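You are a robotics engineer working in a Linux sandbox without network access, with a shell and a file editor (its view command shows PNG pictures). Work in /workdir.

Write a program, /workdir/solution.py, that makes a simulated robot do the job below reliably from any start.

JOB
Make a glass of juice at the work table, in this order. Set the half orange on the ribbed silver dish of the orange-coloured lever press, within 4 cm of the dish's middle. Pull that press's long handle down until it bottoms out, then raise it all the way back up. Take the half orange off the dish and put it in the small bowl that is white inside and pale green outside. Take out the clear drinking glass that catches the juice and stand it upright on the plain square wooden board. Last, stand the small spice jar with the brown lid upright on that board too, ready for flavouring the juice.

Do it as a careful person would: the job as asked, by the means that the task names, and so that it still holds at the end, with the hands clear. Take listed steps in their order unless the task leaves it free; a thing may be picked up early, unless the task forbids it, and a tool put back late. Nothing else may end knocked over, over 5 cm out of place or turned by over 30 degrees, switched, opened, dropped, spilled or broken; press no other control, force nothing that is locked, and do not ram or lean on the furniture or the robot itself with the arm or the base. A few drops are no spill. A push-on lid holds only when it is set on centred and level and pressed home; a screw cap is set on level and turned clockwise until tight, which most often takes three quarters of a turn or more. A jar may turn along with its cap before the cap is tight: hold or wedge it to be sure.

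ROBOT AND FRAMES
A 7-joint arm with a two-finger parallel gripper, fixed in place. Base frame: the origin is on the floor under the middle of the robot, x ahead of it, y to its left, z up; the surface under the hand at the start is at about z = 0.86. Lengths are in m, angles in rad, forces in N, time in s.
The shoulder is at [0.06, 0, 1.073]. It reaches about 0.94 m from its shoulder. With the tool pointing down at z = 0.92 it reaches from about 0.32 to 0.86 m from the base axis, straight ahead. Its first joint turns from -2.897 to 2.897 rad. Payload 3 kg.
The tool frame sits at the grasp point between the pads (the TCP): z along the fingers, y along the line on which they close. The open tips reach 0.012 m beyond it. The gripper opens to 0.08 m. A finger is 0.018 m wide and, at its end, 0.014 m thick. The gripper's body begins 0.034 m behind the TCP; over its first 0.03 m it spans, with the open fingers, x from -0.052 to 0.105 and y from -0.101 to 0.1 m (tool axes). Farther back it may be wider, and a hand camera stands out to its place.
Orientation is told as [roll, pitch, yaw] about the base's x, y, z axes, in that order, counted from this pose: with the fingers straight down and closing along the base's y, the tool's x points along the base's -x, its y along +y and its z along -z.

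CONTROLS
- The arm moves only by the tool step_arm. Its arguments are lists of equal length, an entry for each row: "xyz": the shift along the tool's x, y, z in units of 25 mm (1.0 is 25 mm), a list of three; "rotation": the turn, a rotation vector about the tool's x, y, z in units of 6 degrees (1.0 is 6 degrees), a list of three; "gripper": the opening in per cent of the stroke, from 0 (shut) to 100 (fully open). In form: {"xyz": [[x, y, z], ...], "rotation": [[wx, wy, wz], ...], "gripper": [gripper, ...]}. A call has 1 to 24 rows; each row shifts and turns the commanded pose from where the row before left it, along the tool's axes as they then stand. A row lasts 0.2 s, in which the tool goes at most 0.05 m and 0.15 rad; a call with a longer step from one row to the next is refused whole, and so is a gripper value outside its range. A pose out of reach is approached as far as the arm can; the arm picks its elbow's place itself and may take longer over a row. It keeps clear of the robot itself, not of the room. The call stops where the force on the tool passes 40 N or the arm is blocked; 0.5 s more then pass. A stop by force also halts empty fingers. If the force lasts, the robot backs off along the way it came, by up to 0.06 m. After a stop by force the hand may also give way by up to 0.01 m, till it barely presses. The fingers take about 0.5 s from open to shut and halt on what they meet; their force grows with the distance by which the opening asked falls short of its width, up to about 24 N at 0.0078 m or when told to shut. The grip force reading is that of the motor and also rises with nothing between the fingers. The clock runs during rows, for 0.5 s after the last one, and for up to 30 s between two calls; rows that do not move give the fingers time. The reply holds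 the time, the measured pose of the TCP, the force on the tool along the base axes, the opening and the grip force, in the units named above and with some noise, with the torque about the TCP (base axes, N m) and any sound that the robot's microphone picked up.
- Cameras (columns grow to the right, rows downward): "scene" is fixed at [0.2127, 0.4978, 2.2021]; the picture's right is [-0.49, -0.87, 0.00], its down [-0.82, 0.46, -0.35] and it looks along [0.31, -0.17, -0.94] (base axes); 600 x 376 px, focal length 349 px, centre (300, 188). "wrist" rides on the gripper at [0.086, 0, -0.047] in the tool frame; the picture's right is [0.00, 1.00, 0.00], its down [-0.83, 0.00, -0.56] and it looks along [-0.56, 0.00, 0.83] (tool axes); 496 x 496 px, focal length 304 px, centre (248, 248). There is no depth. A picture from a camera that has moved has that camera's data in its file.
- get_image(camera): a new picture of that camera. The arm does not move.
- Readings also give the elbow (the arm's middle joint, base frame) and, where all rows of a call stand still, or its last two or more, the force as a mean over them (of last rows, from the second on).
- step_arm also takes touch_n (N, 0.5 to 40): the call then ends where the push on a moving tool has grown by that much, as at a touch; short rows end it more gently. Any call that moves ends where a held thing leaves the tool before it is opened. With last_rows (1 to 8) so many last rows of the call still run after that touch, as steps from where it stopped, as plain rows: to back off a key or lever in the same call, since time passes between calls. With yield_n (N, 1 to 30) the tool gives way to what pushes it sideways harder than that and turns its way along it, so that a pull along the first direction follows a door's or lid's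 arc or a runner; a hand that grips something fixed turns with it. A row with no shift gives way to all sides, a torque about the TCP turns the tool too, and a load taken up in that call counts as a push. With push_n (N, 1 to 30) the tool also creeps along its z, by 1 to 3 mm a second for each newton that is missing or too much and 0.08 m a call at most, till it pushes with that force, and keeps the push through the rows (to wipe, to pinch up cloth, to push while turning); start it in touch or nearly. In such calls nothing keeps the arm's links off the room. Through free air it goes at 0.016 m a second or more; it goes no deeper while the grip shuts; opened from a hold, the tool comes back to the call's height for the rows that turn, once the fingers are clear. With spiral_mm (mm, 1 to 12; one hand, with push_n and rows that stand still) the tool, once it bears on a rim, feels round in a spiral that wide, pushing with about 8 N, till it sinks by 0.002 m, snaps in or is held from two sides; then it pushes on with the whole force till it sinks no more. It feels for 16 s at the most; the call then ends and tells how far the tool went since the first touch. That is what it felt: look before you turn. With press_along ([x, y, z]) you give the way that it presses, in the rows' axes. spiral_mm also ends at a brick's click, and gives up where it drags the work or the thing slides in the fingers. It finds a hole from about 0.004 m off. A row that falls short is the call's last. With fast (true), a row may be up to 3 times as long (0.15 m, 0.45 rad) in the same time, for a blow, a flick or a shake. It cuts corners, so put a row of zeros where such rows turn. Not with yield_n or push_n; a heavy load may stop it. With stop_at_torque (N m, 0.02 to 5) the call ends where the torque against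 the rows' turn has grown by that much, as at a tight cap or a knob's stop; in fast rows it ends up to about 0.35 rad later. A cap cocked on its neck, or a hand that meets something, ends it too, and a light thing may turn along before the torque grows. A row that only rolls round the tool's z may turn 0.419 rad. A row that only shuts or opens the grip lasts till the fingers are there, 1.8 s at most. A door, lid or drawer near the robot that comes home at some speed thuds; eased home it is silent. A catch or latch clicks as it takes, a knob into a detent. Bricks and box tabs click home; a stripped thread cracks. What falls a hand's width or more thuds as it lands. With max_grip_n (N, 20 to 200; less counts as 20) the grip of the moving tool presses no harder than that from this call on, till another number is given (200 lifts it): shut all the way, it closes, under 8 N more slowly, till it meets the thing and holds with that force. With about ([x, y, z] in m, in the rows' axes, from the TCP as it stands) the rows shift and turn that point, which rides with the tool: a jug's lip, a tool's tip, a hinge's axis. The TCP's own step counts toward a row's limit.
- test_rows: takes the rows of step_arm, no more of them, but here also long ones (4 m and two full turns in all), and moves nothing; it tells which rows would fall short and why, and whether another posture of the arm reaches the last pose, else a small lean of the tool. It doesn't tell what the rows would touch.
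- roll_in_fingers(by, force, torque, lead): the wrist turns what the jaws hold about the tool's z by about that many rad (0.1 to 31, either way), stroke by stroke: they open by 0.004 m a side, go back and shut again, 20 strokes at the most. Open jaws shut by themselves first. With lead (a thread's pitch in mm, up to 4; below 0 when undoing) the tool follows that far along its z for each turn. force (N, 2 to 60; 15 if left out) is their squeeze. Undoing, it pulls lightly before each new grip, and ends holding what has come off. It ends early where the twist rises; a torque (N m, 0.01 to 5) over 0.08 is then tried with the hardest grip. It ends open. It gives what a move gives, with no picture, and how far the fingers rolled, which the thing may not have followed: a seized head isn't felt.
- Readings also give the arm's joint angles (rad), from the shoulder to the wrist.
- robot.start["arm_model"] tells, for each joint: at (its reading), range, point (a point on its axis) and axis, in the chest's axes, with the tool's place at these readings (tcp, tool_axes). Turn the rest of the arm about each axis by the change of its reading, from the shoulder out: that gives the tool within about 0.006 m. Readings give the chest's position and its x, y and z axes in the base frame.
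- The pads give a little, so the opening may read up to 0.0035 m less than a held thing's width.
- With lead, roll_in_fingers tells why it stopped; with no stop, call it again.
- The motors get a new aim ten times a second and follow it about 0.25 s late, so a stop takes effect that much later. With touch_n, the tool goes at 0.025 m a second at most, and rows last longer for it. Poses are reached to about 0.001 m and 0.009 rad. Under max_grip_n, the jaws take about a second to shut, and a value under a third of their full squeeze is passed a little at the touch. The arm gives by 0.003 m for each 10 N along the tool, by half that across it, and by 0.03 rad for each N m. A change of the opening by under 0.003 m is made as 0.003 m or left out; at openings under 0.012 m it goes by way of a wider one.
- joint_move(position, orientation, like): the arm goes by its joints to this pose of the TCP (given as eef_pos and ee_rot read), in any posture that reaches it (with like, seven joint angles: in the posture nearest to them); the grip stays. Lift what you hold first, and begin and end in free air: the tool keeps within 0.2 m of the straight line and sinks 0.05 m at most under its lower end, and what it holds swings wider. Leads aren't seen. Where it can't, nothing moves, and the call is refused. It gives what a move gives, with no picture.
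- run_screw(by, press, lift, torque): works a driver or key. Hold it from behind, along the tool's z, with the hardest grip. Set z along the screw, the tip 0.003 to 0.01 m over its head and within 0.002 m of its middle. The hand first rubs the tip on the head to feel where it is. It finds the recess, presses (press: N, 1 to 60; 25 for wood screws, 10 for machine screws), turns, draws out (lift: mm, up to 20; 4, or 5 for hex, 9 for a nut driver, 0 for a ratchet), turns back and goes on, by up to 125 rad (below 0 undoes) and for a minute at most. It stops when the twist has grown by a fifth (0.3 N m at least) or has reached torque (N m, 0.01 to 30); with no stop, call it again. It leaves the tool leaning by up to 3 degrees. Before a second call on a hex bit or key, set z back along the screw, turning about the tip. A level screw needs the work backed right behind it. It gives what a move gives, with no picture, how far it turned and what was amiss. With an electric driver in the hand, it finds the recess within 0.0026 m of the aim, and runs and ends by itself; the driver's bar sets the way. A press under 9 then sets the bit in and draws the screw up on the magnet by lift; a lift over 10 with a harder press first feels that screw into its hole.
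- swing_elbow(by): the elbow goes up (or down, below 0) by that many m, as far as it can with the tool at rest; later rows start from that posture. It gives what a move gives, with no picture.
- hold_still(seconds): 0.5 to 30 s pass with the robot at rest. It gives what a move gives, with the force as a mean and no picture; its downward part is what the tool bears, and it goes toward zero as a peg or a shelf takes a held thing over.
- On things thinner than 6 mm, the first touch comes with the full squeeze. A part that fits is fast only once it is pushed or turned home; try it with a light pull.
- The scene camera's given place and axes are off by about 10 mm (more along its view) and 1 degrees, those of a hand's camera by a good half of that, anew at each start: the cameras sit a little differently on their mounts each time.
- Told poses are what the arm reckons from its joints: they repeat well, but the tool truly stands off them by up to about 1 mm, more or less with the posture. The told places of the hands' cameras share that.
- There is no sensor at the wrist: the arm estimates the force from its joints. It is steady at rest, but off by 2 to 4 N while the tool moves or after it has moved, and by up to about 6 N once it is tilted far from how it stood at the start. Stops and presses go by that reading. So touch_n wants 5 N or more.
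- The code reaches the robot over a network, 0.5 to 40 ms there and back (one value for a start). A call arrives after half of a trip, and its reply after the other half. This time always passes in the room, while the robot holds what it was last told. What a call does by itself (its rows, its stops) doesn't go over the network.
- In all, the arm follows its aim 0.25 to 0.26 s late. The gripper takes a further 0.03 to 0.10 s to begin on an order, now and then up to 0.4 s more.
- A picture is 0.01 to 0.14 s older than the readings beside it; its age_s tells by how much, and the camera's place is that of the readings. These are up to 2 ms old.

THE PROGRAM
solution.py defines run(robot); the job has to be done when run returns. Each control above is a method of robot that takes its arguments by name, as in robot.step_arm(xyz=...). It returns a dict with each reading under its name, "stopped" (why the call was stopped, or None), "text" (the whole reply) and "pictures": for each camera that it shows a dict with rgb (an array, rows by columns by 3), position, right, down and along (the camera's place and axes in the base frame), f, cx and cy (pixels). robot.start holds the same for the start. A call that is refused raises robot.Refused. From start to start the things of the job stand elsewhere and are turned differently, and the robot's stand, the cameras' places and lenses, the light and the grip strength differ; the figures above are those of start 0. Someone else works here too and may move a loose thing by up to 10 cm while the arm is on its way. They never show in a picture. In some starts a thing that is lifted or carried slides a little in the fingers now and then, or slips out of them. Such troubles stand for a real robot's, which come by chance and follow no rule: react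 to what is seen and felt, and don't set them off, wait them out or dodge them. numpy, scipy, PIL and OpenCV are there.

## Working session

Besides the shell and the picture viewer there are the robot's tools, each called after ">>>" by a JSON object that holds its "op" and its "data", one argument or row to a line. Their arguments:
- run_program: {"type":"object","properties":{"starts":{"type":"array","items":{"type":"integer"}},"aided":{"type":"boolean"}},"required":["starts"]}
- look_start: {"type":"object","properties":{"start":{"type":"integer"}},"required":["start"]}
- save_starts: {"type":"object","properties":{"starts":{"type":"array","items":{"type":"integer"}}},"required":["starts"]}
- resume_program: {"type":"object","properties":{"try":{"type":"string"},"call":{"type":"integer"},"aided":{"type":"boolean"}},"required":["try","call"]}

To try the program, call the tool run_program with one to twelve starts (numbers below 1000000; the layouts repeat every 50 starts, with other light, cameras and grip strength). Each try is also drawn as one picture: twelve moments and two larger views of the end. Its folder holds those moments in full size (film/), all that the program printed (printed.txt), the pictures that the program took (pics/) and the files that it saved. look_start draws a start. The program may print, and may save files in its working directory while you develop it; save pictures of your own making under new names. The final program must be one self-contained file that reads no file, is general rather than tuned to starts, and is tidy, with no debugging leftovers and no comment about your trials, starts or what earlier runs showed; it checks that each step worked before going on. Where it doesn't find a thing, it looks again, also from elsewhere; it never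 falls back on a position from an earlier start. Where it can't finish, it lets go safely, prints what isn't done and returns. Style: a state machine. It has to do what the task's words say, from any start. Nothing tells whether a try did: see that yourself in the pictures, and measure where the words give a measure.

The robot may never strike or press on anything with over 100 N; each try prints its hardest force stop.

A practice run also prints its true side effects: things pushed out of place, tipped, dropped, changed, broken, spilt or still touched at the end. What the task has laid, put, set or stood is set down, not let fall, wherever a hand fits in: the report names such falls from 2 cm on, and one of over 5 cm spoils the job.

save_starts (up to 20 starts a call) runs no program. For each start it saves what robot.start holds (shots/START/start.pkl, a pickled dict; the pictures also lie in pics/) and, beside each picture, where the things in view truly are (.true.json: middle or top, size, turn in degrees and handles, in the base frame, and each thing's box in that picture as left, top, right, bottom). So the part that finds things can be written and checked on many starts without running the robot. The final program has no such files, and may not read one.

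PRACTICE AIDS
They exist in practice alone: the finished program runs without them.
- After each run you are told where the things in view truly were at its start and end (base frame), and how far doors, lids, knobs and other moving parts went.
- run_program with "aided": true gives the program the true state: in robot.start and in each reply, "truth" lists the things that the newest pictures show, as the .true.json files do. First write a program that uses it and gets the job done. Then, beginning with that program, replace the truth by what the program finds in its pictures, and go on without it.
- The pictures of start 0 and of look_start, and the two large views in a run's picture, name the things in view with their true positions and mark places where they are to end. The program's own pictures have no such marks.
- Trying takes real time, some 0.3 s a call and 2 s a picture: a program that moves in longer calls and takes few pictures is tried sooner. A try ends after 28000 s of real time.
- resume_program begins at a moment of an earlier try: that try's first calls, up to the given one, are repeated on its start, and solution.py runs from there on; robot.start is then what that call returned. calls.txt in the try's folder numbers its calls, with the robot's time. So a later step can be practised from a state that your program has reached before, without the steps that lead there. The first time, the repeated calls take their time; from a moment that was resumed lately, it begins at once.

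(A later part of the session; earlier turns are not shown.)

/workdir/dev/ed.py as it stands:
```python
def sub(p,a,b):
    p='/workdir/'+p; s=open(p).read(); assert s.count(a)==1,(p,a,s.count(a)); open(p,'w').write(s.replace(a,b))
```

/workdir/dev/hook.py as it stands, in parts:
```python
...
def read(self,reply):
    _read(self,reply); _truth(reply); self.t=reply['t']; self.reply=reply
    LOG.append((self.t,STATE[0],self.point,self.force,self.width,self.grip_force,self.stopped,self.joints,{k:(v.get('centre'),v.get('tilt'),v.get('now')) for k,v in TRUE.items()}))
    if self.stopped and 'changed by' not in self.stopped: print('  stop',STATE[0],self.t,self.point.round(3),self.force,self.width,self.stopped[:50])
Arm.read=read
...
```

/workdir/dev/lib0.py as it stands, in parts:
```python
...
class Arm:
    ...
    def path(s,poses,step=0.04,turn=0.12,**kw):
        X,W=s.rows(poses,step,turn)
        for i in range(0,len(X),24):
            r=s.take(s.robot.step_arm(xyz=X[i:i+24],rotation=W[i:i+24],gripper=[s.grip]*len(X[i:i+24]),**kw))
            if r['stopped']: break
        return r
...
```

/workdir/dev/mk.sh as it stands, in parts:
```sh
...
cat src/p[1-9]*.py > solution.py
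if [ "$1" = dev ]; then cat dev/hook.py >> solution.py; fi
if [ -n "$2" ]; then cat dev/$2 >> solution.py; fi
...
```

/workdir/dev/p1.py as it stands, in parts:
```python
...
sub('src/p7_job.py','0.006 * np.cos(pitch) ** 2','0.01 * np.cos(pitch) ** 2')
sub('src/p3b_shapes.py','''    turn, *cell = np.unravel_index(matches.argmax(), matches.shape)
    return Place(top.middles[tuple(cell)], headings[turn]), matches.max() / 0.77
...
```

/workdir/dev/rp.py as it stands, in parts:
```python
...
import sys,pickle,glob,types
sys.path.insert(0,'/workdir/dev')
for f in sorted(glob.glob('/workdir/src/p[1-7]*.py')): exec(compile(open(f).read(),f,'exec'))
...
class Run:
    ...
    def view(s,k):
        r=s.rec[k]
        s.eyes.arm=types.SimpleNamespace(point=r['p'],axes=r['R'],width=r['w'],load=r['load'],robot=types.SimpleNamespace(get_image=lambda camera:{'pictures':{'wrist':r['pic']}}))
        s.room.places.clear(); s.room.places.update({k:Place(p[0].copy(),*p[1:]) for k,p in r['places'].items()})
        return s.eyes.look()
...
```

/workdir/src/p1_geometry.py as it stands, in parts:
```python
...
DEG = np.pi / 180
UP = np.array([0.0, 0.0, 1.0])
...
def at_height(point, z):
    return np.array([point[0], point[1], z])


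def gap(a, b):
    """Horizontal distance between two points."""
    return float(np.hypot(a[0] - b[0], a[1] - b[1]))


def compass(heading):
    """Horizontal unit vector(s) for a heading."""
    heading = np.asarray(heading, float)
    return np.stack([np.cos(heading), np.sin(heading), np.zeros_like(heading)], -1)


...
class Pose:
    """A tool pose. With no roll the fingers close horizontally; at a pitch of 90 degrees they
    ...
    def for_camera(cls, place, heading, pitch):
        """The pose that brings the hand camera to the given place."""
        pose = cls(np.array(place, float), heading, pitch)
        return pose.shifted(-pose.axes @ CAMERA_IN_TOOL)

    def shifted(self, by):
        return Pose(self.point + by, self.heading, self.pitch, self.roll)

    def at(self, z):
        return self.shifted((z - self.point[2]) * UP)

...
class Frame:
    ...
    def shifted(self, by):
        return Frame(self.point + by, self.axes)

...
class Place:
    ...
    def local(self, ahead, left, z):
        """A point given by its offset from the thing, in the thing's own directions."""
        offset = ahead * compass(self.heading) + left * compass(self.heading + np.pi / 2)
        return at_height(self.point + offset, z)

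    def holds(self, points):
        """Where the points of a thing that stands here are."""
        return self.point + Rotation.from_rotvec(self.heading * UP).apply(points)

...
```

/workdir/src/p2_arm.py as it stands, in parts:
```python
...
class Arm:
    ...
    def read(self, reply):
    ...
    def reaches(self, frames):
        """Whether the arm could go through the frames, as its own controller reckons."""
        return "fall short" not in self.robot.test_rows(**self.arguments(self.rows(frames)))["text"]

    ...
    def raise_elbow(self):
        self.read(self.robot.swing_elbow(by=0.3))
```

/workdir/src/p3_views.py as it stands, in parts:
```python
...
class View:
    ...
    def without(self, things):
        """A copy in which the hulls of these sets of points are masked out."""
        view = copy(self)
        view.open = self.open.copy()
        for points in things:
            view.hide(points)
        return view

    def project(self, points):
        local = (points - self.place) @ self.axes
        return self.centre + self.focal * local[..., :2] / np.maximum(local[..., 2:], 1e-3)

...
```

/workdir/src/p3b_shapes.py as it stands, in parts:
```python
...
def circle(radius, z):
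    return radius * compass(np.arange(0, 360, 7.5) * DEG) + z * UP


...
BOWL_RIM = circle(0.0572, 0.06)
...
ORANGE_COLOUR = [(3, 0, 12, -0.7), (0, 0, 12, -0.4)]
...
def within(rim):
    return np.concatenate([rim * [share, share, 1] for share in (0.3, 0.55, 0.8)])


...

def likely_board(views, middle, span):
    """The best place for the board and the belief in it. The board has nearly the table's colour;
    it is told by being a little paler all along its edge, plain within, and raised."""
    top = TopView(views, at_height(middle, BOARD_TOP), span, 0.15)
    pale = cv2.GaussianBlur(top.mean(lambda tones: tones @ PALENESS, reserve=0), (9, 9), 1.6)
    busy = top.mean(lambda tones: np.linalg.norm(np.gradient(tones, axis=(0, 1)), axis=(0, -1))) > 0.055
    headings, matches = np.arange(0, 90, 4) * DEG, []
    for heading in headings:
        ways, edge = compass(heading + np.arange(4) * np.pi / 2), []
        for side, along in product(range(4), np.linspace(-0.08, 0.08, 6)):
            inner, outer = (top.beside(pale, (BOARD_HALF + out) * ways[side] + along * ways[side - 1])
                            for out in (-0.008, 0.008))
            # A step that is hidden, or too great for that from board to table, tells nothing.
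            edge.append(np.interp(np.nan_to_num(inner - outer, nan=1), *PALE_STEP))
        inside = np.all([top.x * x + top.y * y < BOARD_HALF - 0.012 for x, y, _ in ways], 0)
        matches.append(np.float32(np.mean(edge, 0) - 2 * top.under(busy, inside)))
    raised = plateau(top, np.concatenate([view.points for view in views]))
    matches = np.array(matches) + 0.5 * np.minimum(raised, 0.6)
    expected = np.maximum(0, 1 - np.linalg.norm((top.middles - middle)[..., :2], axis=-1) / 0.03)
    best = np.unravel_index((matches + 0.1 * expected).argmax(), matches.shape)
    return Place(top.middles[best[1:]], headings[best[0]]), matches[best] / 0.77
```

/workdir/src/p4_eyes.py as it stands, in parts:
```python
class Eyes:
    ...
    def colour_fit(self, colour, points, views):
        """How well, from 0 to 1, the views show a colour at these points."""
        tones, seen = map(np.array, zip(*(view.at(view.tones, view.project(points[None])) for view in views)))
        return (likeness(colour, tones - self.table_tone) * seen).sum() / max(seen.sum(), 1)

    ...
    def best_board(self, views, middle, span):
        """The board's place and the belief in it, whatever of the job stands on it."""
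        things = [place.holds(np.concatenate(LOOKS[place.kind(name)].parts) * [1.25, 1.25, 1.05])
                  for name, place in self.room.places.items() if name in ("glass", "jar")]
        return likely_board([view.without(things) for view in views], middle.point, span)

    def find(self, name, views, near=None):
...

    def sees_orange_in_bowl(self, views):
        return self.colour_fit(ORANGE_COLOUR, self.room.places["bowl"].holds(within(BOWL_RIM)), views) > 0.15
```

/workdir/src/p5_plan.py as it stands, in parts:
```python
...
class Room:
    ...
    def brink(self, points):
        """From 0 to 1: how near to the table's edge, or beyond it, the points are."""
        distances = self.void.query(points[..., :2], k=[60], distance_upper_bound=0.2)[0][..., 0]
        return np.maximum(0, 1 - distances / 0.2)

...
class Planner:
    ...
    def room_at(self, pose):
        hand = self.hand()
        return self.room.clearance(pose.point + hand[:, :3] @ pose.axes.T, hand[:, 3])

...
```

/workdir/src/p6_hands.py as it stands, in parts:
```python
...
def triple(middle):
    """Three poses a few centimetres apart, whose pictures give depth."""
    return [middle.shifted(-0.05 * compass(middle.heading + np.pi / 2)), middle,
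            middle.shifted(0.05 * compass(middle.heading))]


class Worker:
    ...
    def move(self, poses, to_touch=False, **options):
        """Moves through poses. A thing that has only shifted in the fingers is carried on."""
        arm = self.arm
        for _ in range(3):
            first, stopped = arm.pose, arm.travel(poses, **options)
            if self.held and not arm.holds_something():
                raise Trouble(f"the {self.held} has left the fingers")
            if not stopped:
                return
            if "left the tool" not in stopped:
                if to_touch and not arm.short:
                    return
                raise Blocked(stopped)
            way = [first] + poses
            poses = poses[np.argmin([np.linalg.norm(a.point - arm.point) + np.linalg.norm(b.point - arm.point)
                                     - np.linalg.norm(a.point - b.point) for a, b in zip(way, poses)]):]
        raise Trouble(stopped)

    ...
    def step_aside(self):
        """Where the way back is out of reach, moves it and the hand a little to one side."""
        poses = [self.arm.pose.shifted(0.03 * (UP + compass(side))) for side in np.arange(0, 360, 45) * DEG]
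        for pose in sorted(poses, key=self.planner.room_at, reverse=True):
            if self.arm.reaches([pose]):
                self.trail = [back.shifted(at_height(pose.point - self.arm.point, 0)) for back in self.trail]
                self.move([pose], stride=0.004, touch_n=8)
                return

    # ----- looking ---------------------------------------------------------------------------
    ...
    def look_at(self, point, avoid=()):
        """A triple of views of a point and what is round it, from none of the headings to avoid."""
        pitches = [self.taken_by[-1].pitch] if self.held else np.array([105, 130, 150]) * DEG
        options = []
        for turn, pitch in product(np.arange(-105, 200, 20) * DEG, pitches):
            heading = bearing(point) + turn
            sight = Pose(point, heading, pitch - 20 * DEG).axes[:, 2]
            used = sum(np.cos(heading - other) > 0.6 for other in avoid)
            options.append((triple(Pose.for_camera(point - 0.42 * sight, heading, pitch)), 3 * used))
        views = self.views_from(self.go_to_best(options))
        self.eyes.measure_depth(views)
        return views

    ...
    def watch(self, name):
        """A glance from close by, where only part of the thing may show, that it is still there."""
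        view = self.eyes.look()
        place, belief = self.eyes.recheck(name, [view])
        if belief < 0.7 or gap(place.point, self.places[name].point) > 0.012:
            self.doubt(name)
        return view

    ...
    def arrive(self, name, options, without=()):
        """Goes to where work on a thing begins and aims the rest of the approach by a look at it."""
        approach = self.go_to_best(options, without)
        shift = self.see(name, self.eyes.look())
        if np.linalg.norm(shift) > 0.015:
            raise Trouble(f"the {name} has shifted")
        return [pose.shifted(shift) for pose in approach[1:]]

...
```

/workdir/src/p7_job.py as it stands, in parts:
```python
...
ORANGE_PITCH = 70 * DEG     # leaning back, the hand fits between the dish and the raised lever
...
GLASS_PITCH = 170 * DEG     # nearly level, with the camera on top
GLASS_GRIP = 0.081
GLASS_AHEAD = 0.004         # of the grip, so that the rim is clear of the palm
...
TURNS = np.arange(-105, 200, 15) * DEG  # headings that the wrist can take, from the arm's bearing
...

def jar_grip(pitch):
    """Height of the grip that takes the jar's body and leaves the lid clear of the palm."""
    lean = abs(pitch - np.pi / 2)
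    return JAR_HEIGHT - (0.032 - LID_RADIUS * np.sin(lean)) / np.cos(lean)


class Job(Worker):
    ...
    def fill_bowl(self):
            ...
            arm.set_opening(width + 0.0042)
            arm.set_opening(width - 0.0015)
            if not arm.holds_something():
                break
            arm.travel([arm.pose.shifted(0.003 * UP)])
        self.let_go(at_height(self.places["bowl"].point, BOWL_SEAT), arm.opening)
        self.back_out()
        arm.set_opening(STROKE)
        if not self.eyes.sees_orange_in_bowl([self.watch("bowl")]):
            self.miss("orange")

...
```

View /workdir/runs/037_start20/film.png

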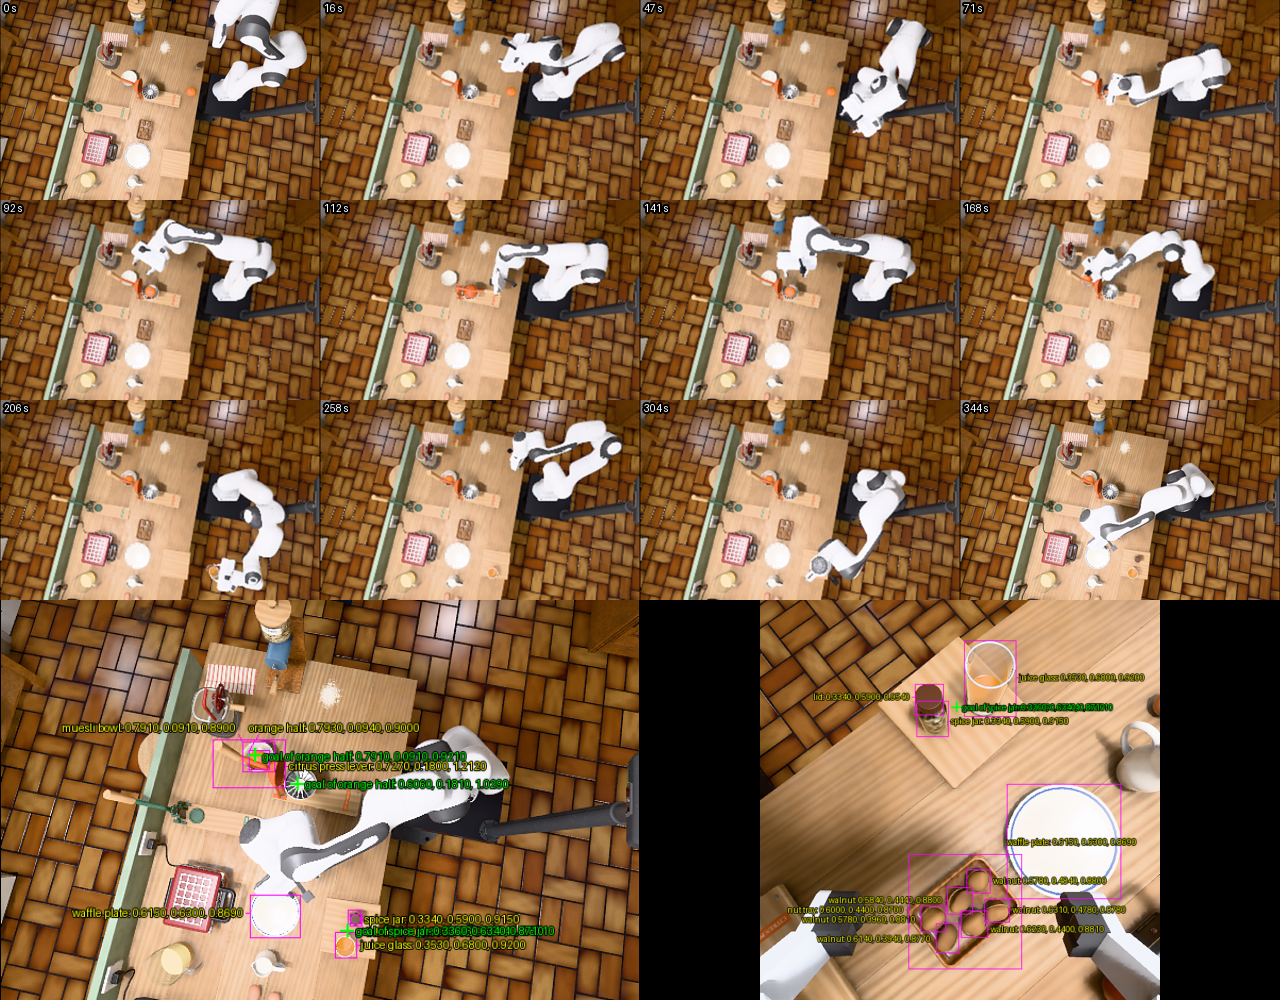

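```bash
cd /workdir && cat > /tmp/e.py <<'E'
import sys; sys.path.insert(0,'/workdir/dev')
from ed import sub
sub('src/p3b_shapes.py','''def likely_board(views, middle, span):
    """The best place for the board and the belief in it. The board has nearly the table's colour;
    it is told by being a little paler all along its edge, plain within, and raised."""''','''def likely_board(views, middle, span, expected):
    """The best place for the board, which may be expected at the middle, and the belief in it. It
    has nearly the table's colour, but is a little paler along its edge, plain within and raised."""''')
sub('src/p3b_shapes.py','''    expected = np.maximum(0, 1 - np.linalg.norm((top.middles - middle)[..., :2], axis=-1) / 0.03)
    best = np.unravel_index((matches + 0.1 * expected).argmax(), matches.shape)
''','''    if expected:
        matches += np.interp(np.linalg.norm((top.middles - middle)[..., :2], axis=-1), (0, 0.04), (0.13, 0))
    best = np.unravel_index(matches.argmax(), matches.shape)
''')
sub('src/p4_eyes.py','''        return likely_board([view.without(things) for view in views], middle.point, span)
''','''        expected = middle is self.room.places.get("board")
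        return likely_board([view.without(things) for view in views], middle.point, span, expected)
''')
sub('dev/hook.py','''    if self.stopped and 'changed by' not in self.stopped: print(''','''    if self.stopped and 'changed by' not in self.stopped and sys._getframe(1).f_code.co_name!='raise_elbow': print(''')
E
python /tmp/e.py; cat src/p3_views.py; sed -n '1,/^class TopView/p' src/p3b_shapes.py; cat src/p[1-7]*.py | awk 'length>100{n++} length>110{m++} END{print n,m}'
```

```text
# ---------------------------------------------------------------------------------------------
# Pictures of the hand camera: geometry, calibration and depth
# ---------------------------------------------------------------------------------------------
# From the logarithms of red, green and blue to lightness, warmth and redness.
TONES = np.array([[1 / 3, 1, 1], [1 / 3, 0, -1], [1 / 3, -1, 0]], np.float32)


class View:
    """One picture of the hand camera, with the fingers masked out."""

    def __init__(self, picture, arm_point, arm_axes, width, offset=0.0):
        self.rgb = np.asarray(picture["rgb"], np.uint8)
        self.tones = np.log(cv2.GaussianBlur(self.rgb.astype(np.float32), (0, 0), 0.7) + 12) @ TONES
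        self.focal = picture["f"]
        self.centre = np.array([picture["cx"], picture["cy"]]) - 0.5
        self.told_place = np.array(picture["position"], float) + offset
        told = np.array([picture["right"], picture["down"], picture["along"]]).T
        self.told_axes = Rotation.from_matrix(told).as_matrix()
        self.tool_axes = arm_axes
        self.points = np.zeros((0, 3))  # what it shows in space, once depth is measured
        self.remount(np.zeros(6))
        self.open = np.ones(self.rgb.shape[:2], np.float32)
        for side in (-1, 1):
            finger = [(x, side * (width / 2 + y), z) for x in (-0.014, 0.014)
                      for y, z in ((-0.005, 0.018), (0.02, 0.018), (-0.005, -0.01), (0.035, -0.036))]
            self.hide(arm_point + np.array(finger) @ arm_axes.T)

    def remount(self, error):
        """Applies the mount's error: a shift and a turn in the camera's axes."""
        self.place = self.told_place + self.told_axes @ error[:3]
        self.axes = self.told_axes @ Rotation.from_rotvec(error[3:]).as_matrix()

    def hide(self, points):
        """Masks out what the hull of these points covers."""
        outline = cv2.convexHull(np.clip(self.project(points), -2000, 2000).astype(np.int32))
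        cv2.fillConvexPoly(self.open, outline, 0)

    def without(self, things):
        """A copy in which the hulls of these sets of points are masked out."""
        view = copy(self)
        view.open = self.open.copy()
        for points in things:
            view.hide(points)
        return view

    def project(self, points):
        local = (points - self.place) @ self.axes
        return self.centre + self.focal * local[..., :2] / np.maximum(local[..., 2:], 1e-3)

    def rays(self, pixels):
        """Directions through pixels, scaled to a unit of depth."""
        flat = (pixels - self.centre) / self.focal
        return np.concatenate([flat, np.ones_like(flat[..., :1])], -1) @ self.axes.T

    def shows(self, points):
        """The share of the points that is in view."""
        return self.at(self.open, self.project(points[None]))[1].mean()

    def at(self, image, pixels):
        """The image's values at a 2-D array of pixels, and whether each is in view."""
        pixels = np.clip(pixels, -9, 9999).astype(np.float32)
        seen = cv2.remap(self.open, pixels, None, cv2.INTER_LINEAR) > 0.99
        return cv2.remap(image, pixels, None, cv2.INTER_LINEAR, None, cv2.BORDER_REPLICATE), seen


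def shared_spots(views):
    """Spots seen in three views or more, as rows of: spot, view, column and row."""
    sift, matcher = cv2.SIFT_create(900, contrastThreshold=0.015), cv2.BFMatcher()
    found = [sift.detectAndCompute(cv2.cvtColor(v.rgb, cv2.COLOR_RGB2GRAY), v.open.astype(np.uint8))
             for v in views]
    tracks = {}
    for i, j in product(range(1, len(views), 3), range(len(views))):
        if min(len(found[i][0]), len(found[j][0])) > 1:
            for best, second in matcher.knnMatch(found[i][1], found[j][1], k=2):
                if best.distance < 0.75 * second.distance:
                    sighting = (j, *found[j][0][best.trainIdx].pt)
                    tracks.setdefault((i, best.queryIdx), []).append(sighting)
    long_tracks = [track for track in tracks.values() if len(track) > 3]
    return np.array([(k, *sighting) for k, track in enumerate(long_tracks) for sighting in track])


def finger_marks(views):
    """Where the dark pads meet the white fingers, at the tips. In the mean of many views the
    fingers stay sharp and grey before a warm blur."""
    mean, marks = np.mean([view.tones[300:] for view in views], 0), []
    for side in (1, -1):
        light, warmth, _ = np.moveaxis(mean[:, ::side][:, :145], -1, 0)
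        grey = (warmth < 0.5 * np.median(warmth[:20])).astype(np.uint8)
        parts = cv2.connectedComponents(cv2.morphologyEx(grey, cv2.MORPH_OPEN, np.ones((5, 5))))[1]
        finger = parts == parts[170, 5]
        top = np.sort(np.nonzero(finger)[0])[20]
        outer = finger[top + 5].argmax()
        edge = outer + np.diff(light[top + 3:top + 8, outer:outer + 25].mean(0)).argmin() + 0.5
        marks.append((edge if side > 0 else mean.shape[1] - 1 - edge, 300 + top))
    return np.array(marks)


def mount_error(views):
    """The shift and turn of the camera on its mount that let the rays to each spot meet, and
    that show the open fingers where they are."""
    spots, marks = shared_spots(views), finger_marks(views)
    tips = (FINGER_MARKS - CAMERA_IN_TOOL) @ views[0].tool_axes.T @ views[0].told_axes
    spot, view = spots[:, :2].astype(int).T
    focal = views[0].focal
    local = unit(np.c_[spots[:, 2:] - 0.25 - views[0].centre, np.full(len(spots), focal)])
    told_places = np.array([v.told_place for v in views])[view]
    told_axes = np.array([v.told_axes for v in views])[view]

    def misses(error, weights):
        places = told_places + told_axes @ error[:3]
        rays = (told_axes @ Rotation.from_rotvec(error[3:]).apply(local)[..., None])[..., 0]
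        across = weights[:, None, None] * (np.eye(3) - rays[:, :, None] * rays[:, None])
        left, right = np.zeros((spot[-1] + 1, 3, 3)), np.zeros((spot[-1] + 1, 3, 1))
        np.add.at(left, spot, across)
        np.add.at(right, spot, across @ places[..., None])
        meeting = np.linalg.solve(left + 1e-12 * np.eye(3), right)[spot, :, 0]
        return focal * (unit(meeting - places) - rays)

    def residuals(error, weights):
        seen = Rotation.from_rotvec(-error[3:]).apply(tips - error[:3])
        off = views[0].centre + focal * seen[:, :2] / seen[:, 2:] - marks
        return np.r_[(misses(error, weights) * np.sqrt(weights)[:, None]).ravel(), 5 * off.ravel()]

    error, weights = np.zeros(6), np.ones(len(spots))
    for spread in (30, 10, 5, 3, 2, 1.5, 1, 1):
        weights = 1 / (1 + (misses(error, weights) ** 2).sum(1) / spread ** 2) ** 2
        if spread < 10:
            error = least_squares(residuals, error, x_scale=0.01, max_nfev=3, args=(weights,)).x
    return error


def stereo_points(middle, others):
    """Points in the room that a view and its close neighbours agree on (a sweep of planes)."""
    def detail(view):
        light = np.log(cv2.GaussianBlur(view.rgb.astype(np.float32), (0, 0), 0.7) + 25)
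        return light - cv2.GaussianBlur(light, (0, 0), 4)

    rows, columns = middle.open.shape
    pixels = np.dstack(np.meshgrid(np.arange(0, columns, 2.0), np.arange(0, rows, 2.0)))
    rays = middle.rays(pixels)
    own = detail(middle)[::2, ::2]
    details = [detail(view) for view in others]
    nearness = np.linspace(0.5, 4.7, 64)
    costs = np.zeros((len(nearness), *own.shape[:2]), np.float32)
    for cost, near in zip(costs, nearness):
        for view, image in zip(others, details):
            theirs, seen = view.at(image, view.project(middle.place + rays / near))
            differs = np.where(seen, np.minimum(np.abs(own - theirs).sum(2), 0.4), 0.4)
            cost += cv2.blur(differs.astype(np.float32), (5, 5))
    best, least = costs.argmin(0), costs.min(0)
    elsewhere = np.abs(np.arange(len(nearness))[:, None, None] - best) > 2
    sure = least < 0.75 * np.where(elsewhere, costs, np.inf).min(0)
    on_table = middle.place + rays * (middle.place[2] - TABLE) / np.maximum(-rays[..., 2:], 0.1)
    for view in (middle, *others):  # where the true match may be hidden, a false one would win
        sure &= view.at(view.open, view.project(on_table))[1]
    planes = np.where(sure & (best > 0) & (best < len(nearness) - 1), best, -1).astype(np.int16)
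    cv2.filterSpeckles(planes, -1, 25, 1)
    row, column = np.nonzero(planes >= 0)
    before, at, after = (costs[best[row, column] + k, row, column] for k in (-1, 0, 1))
    exact = best[row, column] + 0.5 * (before - after) / (np.maximum(before, after) - at + 1e-6)
    near = np.interp(exact, np.arange(len(nearness)), nearness)
    return middle.place + rays[row, column] / near[:, None]


def levelled(points):
    """Measured points without the slight tilt and offset that the table shows in them."""
    terms = np.c_[points[:, :2] - np.median(points[:, :2], 0), np.ones(len(points))]
    rise, plane = points[:, 2] - TABLE, np.zeros(3)
    for band in (0.02, 0.01, 0.006, 0.004):
        on = np.abs(rise - terms @ plane) < band
        plane = np.linalg.solve(terms[on].T @ terms[on] + np.diag([3, 3, 100]), terms[on].T @ rise[on])
    return points - np.outer(terms @ plane, UP)


# ---------------------------------------------------------------------------------------------
# How the things look, and how well pictures bear that out
# ---------------------------------------------------------------------------------------------
QUARTER_TURN = np.array([[0, -1], [1, 0]])
NO_SHIFT = np.zeros((1, 3))


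def circle(radius, z):
    return radius * compass(np.arange(0, 360, 7.5) * DEG) + z * UP


def turned_body(*profile):
    return np.concatenate([circle(radius, z) for radius, z in profile])


def toppled(points):
    """Points of the standing jar, as they are on the fallen one."""
    return np.c_[LID_MIDDLE - points[:, 2], points[:, 1], JAR_RADIUS + points[:, 0]]


def rectangle(back, front, half_width, z):
    return np.array(list(product((back, front), (-half_width, half_width), (z,))))


@dataclass
class Looks:
    """A thing's looks, as points counted from its foot. Each row of colour weighs lightness,
    warmth and redness (less the table's) and adds an offset; all sums are to be above zero."""
    rim: np.ndarray     # its level outline as seen from above
    parts: list         # convex parts whose outlines show from any side
    colour: list
    support: float      # the least edge support that is believed
    swing: float = 0.0  # how far its heading is in doubt


DOME = turned_body(*ORANGE_RADIUS * compass(np.arange(0, 90, 10) * DEG)[:, :2])
BOWL_RIM = circle(0.0572, 0.06)
BOWL_BODY = np.r_[turned_body((0.023, 0), (0.036, 0.011), (0.047, 0.022), (0.052, 0.032)), BOWL_RIM]
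LID_TOP = circle(0.018, JAR_HEIGHT)
JAR_BODY = np.r_[turned_body((JAR_RADIUS, 0.003), (0.0213, 0.055)), LID_TOP]
GLASS_RIM = circle(GLASS_RADIUS, 0.093)
GLASS_BODY = np.r_[circle(0.027, 0), GLASS_RIM]
DISH_RIM = circle(DISH_RADIUS, DISH_TOP - TABLE)
PLINTH = rectangle(-0.22, 0.11, 0.05, PLINTH_TOP - TABLE)
PLINTH_LABEL = rectangle(-0.180, -0.164, 0.04, PLINTH_TOP - TABLE)
CUP_RIM = Rotation.from_euler("y", -80.5 * DEG).apply(circle(0.045, 0)) + [-0.0255, 0, 0.081]  # from the hinge
BOARD_EDGE = rectangle(-BOARD_HALF, BOARD_HALF, BOARD_HALF, 0)
FACE_UP = DOME * [1, 1, -1] + ORANGE_RADIUS * UP
LYING_LID = toppled(turned_body((0.0185, 0.075), (0.018, JAR_HEIGHT)))
LYING_BODY = toppled(turned_body((0.0223, 0), (0.0223, 0.05), (0.014, 0.068)))
LYING_SPICE = toppled(np.array(list(product([0.015], (-0.01, 0, 0.01), np.linspace(0.005, 0.06, 8)))))
SPICE_COLOUR = [(0, 0, -16, -0.6), (2, 0, 0, 2)]
ORANGE_COLOUR = [(3, 0, 12, -0.7), (0, 0, 12, -0.4)]
FLESH_COLOUR = [(0, 0, 16, -0.5), (0, 0, -12, 2.4), (3, 0, 0, 1)]
LID_COLOUR = [(-3, -3, 0, -1), (-0.7, -6, 14, -0.4)]
PALENESS = np.float32([0.5, -0.5, -1])
PALE_STEP = (0.015, 0.06, 0.23, 0.4), (0, 1, 1, 0.4)  # steps in paleness, and their worth
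LOOKS = {
    "orange": Looks(circle(ORANGE_RADIUS, 0.012), [DOME], ORANGE_COLOUR, 0.42),
    "bowl": Looks(BOWL_RIM, [BOWL_RIM, BOWL_BODY], [(0, -8, 0, -1.6), (3, 0, 0, 1.5)], 0.38),
    "jar": Looks(LID_TOP, [LID_TOP, JAR_BODY], LID_COLOUR, 0.32),
    "glass": Looks(GLASS_RIM, [GLASS_RIM, GLASS_BODY], [(0, 0, 0, 1)], 0.39),
    "press": Looks(DISH_RIM, [DISH_RIM, PLINTH, PLINTH_LABEL], [(0, -8, 0, -2.2)], 0.3, 3 * DEG),
    "fallen orange": Looks(FACE_UP[:48], [FACE_UP[:48], FACE_UP], FLESH_COLOUR, 0.36),
    "fallen jar": Looks(circle(0.011, 0.035), [LYING_LID, LYING_BODY], LID_COLOUR, 0.28, 10 * DEG),
}


def likeness(colour, tones):
    """How well, from 0 to 1, tones fit a colour."""
    weights = np.array(colour, np.float32)
    return np.clip(0.5 + (tones @ weights[:, :3].T + weights[:, 3]).min(-1), 0, 1)


def within(rim):
    return np.concatenate([rim * [share, share, 1] for share in (0.3, 0.55, 0.8)])


def outline(view, points, count=48):
    """Evenly spaced points on the outline of a convex part as a view shows it, and the outward
    directions in the picture."""
    pixels = view.project(points)
    corners = cv2.convexHull(pixels.astype(np.float32), returnPoints=False)[:, 0]
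    corners = np.r_[corners, corners[0]]
    sides = np.diff(pixels[corners], axis=0)
    lengths = np.r_[0, np.cumsum(np.linalg.norm(sides, axis=1))]
    at = np.interp((np.arange(count) + 0.5) / count * lengths[-1], lengths, np.arange(len(corners)))
    side, share = at.astype(int), (at % 1)[:, None]
    return (points[corners[side]] * (1 - share) + points[corners[side + 1]] * share,
            unit(sides[side] @ QUARTER_TURN))


def edge_support(views, parts, place, shifts, blur):
    """For each shift of a thing: how much more the tones change across its outlines than along
    them, up to 1. A few glimpsed points count for less than whole outlines."""
    total, count = np.zeros(len(shifts)), 0
    for view, part in product(views, parts):
        points, outward = outline(view, place.holds(part))
        pixels = view.project(points + shifts[:, None])
        reach = max(1.5, max(blur, 0.001) * view.focal / np.linalg.norm(view.place - place.point))
        steps = reach * np.array([outward, -outward, outward @ QUARTER_TURN, -outward @ QUARTER_TURN])
        tones, seen = map(np.array, zip(*(view.at(view.tones, pixels + step) for step in steps)))
        seen = seen.mean((0, 1)) > 0.8
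        across, along = np.linalg.norm((tones[::2] - tones[1::2]) * [1, 1, 1.5], axis=-1)
        total += ((across - along) / (across + along + 0.1))[:, seen].sum(1)
        count += seen.sum()
    return total / max(count, 20 * len(parts))


def fit(views, parts, place, swing):
    """The place near the given one, turned by up to swing, that the views bear out best, and its
    support."""
    for step in (0.0036, 0.0015, 0.0005):
        shifts = step * np.array(list(product(range(-5, 6), range(-5, 6), [0])))
        turn, trials = step / 0.08, []
        for heading in place.heading + np.arange(-int(swing / turn), int(swing / turn) + 1) * turn:
            turned = replace(place, heading=heading)
            supports = edge_support(views, parts, turned, shifts, step)
            trials.append((replace(turned, point=place.point + shifts[supports.argmax()]), supports.max()))
        place, support = max(trials, key=lambda trial: trial[1])
        swing = min(swing, turn)
    return place, support


def directions(image, faint):
    """The direction of an image's edges as a doubled angle, so that their sign does not count."""
    slope = np.atleast_3d(np.gradient(image, axis=0) + 1j * np.gradient(image, axis=1))
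    doubled = (slope ** 2).sum(-1) / ((np.abs(slope) ** 2).sum(-1) + faint ** 2)
    return np.dstack([doubled.real, doubled.imag]).astype(np.float32)


class TopView:
48 7
```

```bash
cd /workdir && grep -n '.\{109,\}' src/p[1-7]*.py
```

```text
src/p3b_shapes.py:48:CUP_RIM = Rotation.from_euler("y", -80.5 * DEG).apply(circle(0.045, 0)) + [-0.0255, 0, 0.081]  # from the hinge
src/p4_eyes.py:44:        tones, seen = map(np.array, zip(*(view.at(view.tones, view.project(points[None])) for view in views)))
src/p4_eyes.py:126:        return self.colour_fit(ORANGE_COLOUR, self.room.places["bowl"].holds(within(BOWL_RIM)), views) > 0.15
src/p5_plan.py:35:                    rows += [(*place.local(ahead, 0, 0)[:2], radius, place.point[2] + foot, place.point[2] + top)
src/p5_plan.py:137:        return np.maximum(0, 1 - clear / self.ROOMY) ** 2 * 3 + 10 * (clear < 0) + 100 * (clear < -self.OVERLAP)
src/p6_hands.py:44:            poses = poses[np.argmin([np.linalg.norm(a.point - arm.point) + np.linalg.norm(b.point - arm.point)
src/p6_hands.py:82:                self.trail = [back.shifted(at_height(pose.point - self.arm.point, 0)) for back in self.trail]
src/p7_job.py:152:            pose = Pose(self.places["orange"].point + height * UP, self.places["press"].heading, ORANGE_PITCH)
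src/p7_job.py:273:            pose = Pose(glass + GLASS_GRIP * UP - GLASS_AHEAD * compass(heading), heading + np.pi, GLASS_PITCH)
src/p7_job.py:290:            pose = Pose(spot + self.grip_height * UP - GLASS_AHEAD * compass(heading), heading + np.pi, GLASS_PITCH)
src/p7_job.py:293:                options.append(([above.shifted(0.03 * UP - 0.12 * compass(heading)), above, pose], 0.2 * abs(side)))
src/p7_job.py:312:            for turn, (pitch, penalty) in product(TURNS, {72: 0, 90: 2}.items() if far else {72: 0.5, 90: 0}.items()):
src/p7_job.py:315:        above, pose = self.arrive("jar", [([pose.shifted(0.09 * UP), pose.shifted(0.05 * UP), pose], penalty)
```

```bash
cd /workdir && cat > /tmp/e.py <<'E'
import sys; sys.path.insert(0,'/workdir/dev')
from ed import sub
sub('src/p3b_shapes.py','''CUP_RIM = Rotation.from_euler("y", -80.5 * DEG).apply(circle(0.045, 0)) + [-0.0255, 0, 0.081]  # from the hinge
''','''CUP_MIDDLE = np.array([-0.0255, 0, 0.081])  # of the raised lever's cup, from the hinge
CUP_RIM = CUP_MIDDLE + Rotation.from_euler("y", -80.5 * DEG).apply(circle(0.045, 0))
''')
sub('src/p4_eyes.py','''        tones, seen = map(np.array, zip(*(view.at(view.tones, view.project(points[None])) for view in views)))
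''','''        samples = [view.at(view.tones, view.project(points[None])) for view in views]
        tones, seen = map(np.array, zip(*samples))
''')
sub('src/p4_eyes.py','''    def sees_orange_in_bowl(self, views):
        return self.colour_fit(ORANGE_COLOUR, self.room.places["bowl"].holds(within(BOWL_RIM)), views) > 0.15
''','''    def sees_orange_in_bowl(self, view):
        opening = self.room.places["bowl"].holds(within(BOWL_RIM))
        return self.colour_fit(ORANGE_COLOUR, opening, [view]) > 0.15
''')
sub('src/p7_job.py','''sees_orange_in_bowl([self.watch("bowl")])''','''sees_orange_in_bowl(self.watch("bowl"))''')
sub('src/p5_plan.py','''                    rows += [(*place.local(ahead, 0, 0)[:2], radius, place.point[2] + foot, place.point[2] + top)
''','''                    rows += [(*place.local(ahead, 0, 0)[:2], radius, *(place.point[2] + [foot, top]))
''')
sub('src/p5_plan.py','''        return np.maximum(0, 1 - clear / self.ROOMY) ** 2 * 3 + 10 * (clear < 0) + 100 * (clear < -self.OVERLAP)
''','''        tight = np.maximum(0, 1 - clear / self.ROOMY)
        return 3 * tight ** 2 + 10 * (clear < 0) + 100 * (clear < -self.OVERLAP)
''')
sub('src/p6_hands.py','''            way = [first] + poses
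            poses = poses[np.argmin([np.linalg.norm(a.point - arm.point) + np.linalg.norm(b.point - arm.point)
                                     - np.linalg.norm(a.point - b.point) for a, b in zip(way, poses)]):]
''','''            way = np.array([pose.point for pose in [first] + poses])
            away, legs = np.linalg.norm(way - arm.point, axis=1), np.linalg.norm(np.diff(way.T), axis=0)
            poses = poses[np.argmin(away[:-1] + away[1:] - legs):]  # on from the leg that the arm is on
''')
sub('src/p6_hands.py','''        poses = [self.arm.pose.shifted(0.03 * (UP + compass(side))) for side in np.arange(0, 360, 45) * DEG]
        for pose in sorted(poses, key=self.planner.room_at, reverse=True):
            if self.arm.reaches([pose]):
                self.trail = [back.shifted(at_height(pose.point - self.arm.point, 0)) for back in self.trail]
                self.move([pose], stride=0.004, touch_n=8)
                return
''','''        raised, sides = self.arm.pose.shifted(0.03 * UP), 0.03 * compass(np.arange(0, 360, 45) * DEG)
        for side in sorted(sides, key=lambda side: -self.planner.room_at(raised.shifted(side))):
            if self.arm.reaches([raised.shifted(side)]):
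                self.trail = [pose.shifted(side) for pose in self.trail]
                self.move([raised.shifted(side)], stride=0.004, touch_n=8)
                return
''')
sub('src/p6_hands.py','''            used = sum(np.cos(heading - other) > 0.6 for other in avoid)
            options.append((triple(Pose.for_camera(point - 0.42 * sight, heading, pitch)), 3 * used))
''','''            pose = Pose.for_camera(point - 0.42 * sight, heading, pitch)
            used = sum(np.cos(heading - other) > 0.6 for other in avoid)
            options.append((triple(pose), 3 * used + 2 * bool(self.held) * self.room.brink(pose.point)))
''')
sub('src/p7_job.py','''            pose = Pose(self.places["orange"].point + height * UP, self.places["press"].heading, ORANGE_PITCH)
''','''            orange, press = self.places["orange"], self.places["press"]
            pose = Pose(orange.point + height * UP, press.heading, ORANGE_PITCH)
''')
sub('src/p7_job.py','''def jar_grip(pitch):''','''def glass_pose(foot, heading, height):
    """The hand's pose at a glass that it comes to along a heading."""
    return Pose(foot + height * UP - GLASS_AHEAD * compass(heading), heading + np.pi, GLASS_PITCH)


def jar_grip(pitch):''')
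sub('src/p7_job.py','''            pose = Pose(glass + GLASS_GRIP * UP - GLASS_AHEAD * compass(heading), heading + np.pi, GLASS_PITCH)
''','''            pose = glass_pose(glass, heading, GLASS_GRIP)
''')
sub('src/p7_job.py','''            pose = Pose(spot + self.grip_height * UP - GLASS_AHEAD * compass(heading), heading + np.pi, GLASS_PITCH)
            above = pose.shifted(0.03 * UP)
            if "jar" not in self.places or gap(spot, self.places["jar"].point) > 0.075:
                options.append(([above.shifted(0.03 * UP - 0.12 * compass(heading)), above, pose], 0.2 * abs(side)))
''','''            pose = glass_pose(spot, heading, self.grip_height)
            approach = [pose.shifted(0.06 * UP - 0.12 * compass(heading)), pose.shifted(0.03 * UP), pose]
            if "jar" not in self.places or gap(spot, self.places["jar"].point) > 0.075:
                options.append((approach, 0.2 * abs(side)))
''')
sub('src/p7_job.py','''            for turn, (pitch, penalty) in product(TURNS, {72: 0, 90: 2}.items() if far else {72: 0.5, 90: 0}.items()):
''','''            pitches = {72: 0, 90: 2} if far else {72: 0.5, 90: 0}
            for turn, (pitch, penalty) in product(TURNS, pitches.items()):
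''')
sub('src/p7_job.py','''        above, pose = self.arrive("jar", [([pose.shifted(0.09 * UP), pose.shifted(0.05 * UP), pose], penalty)
                                          for pose, penalty in poses], ("jar",))
''','''        options = [([pose.shifted(0.09 * UP), pose.shifted(0.05 * UP), pose], penalty)
                   for pose, penalty in poses]
        above, pose = self.arrive("jar", options, ("jar",))
''')
sub('src/p2_arm.py','''        self.read(self.robot.swing_elbow(by=0.3))''','''        """Swings the elbow up as far as it goes."""
        self.read(self.robot.swing_elbow(by=0.3))
        self.short, self.stopped = False, None''')
E
python /tmp/e.py && bash dev/mk.sh dev && grep -c '.\{109,\}' src/p[1-7]*.py | tr '\n' ' '
```

```text
src/p1_geometry.py:0 src/p2_arm.py:0 src/p3_views.py:0 src/p3b_shapes.py:0 src/p4_eyes.py:0 src/p5_plan.py:0 src/p6_hands.py:0 src/p7_job.py:0 
```

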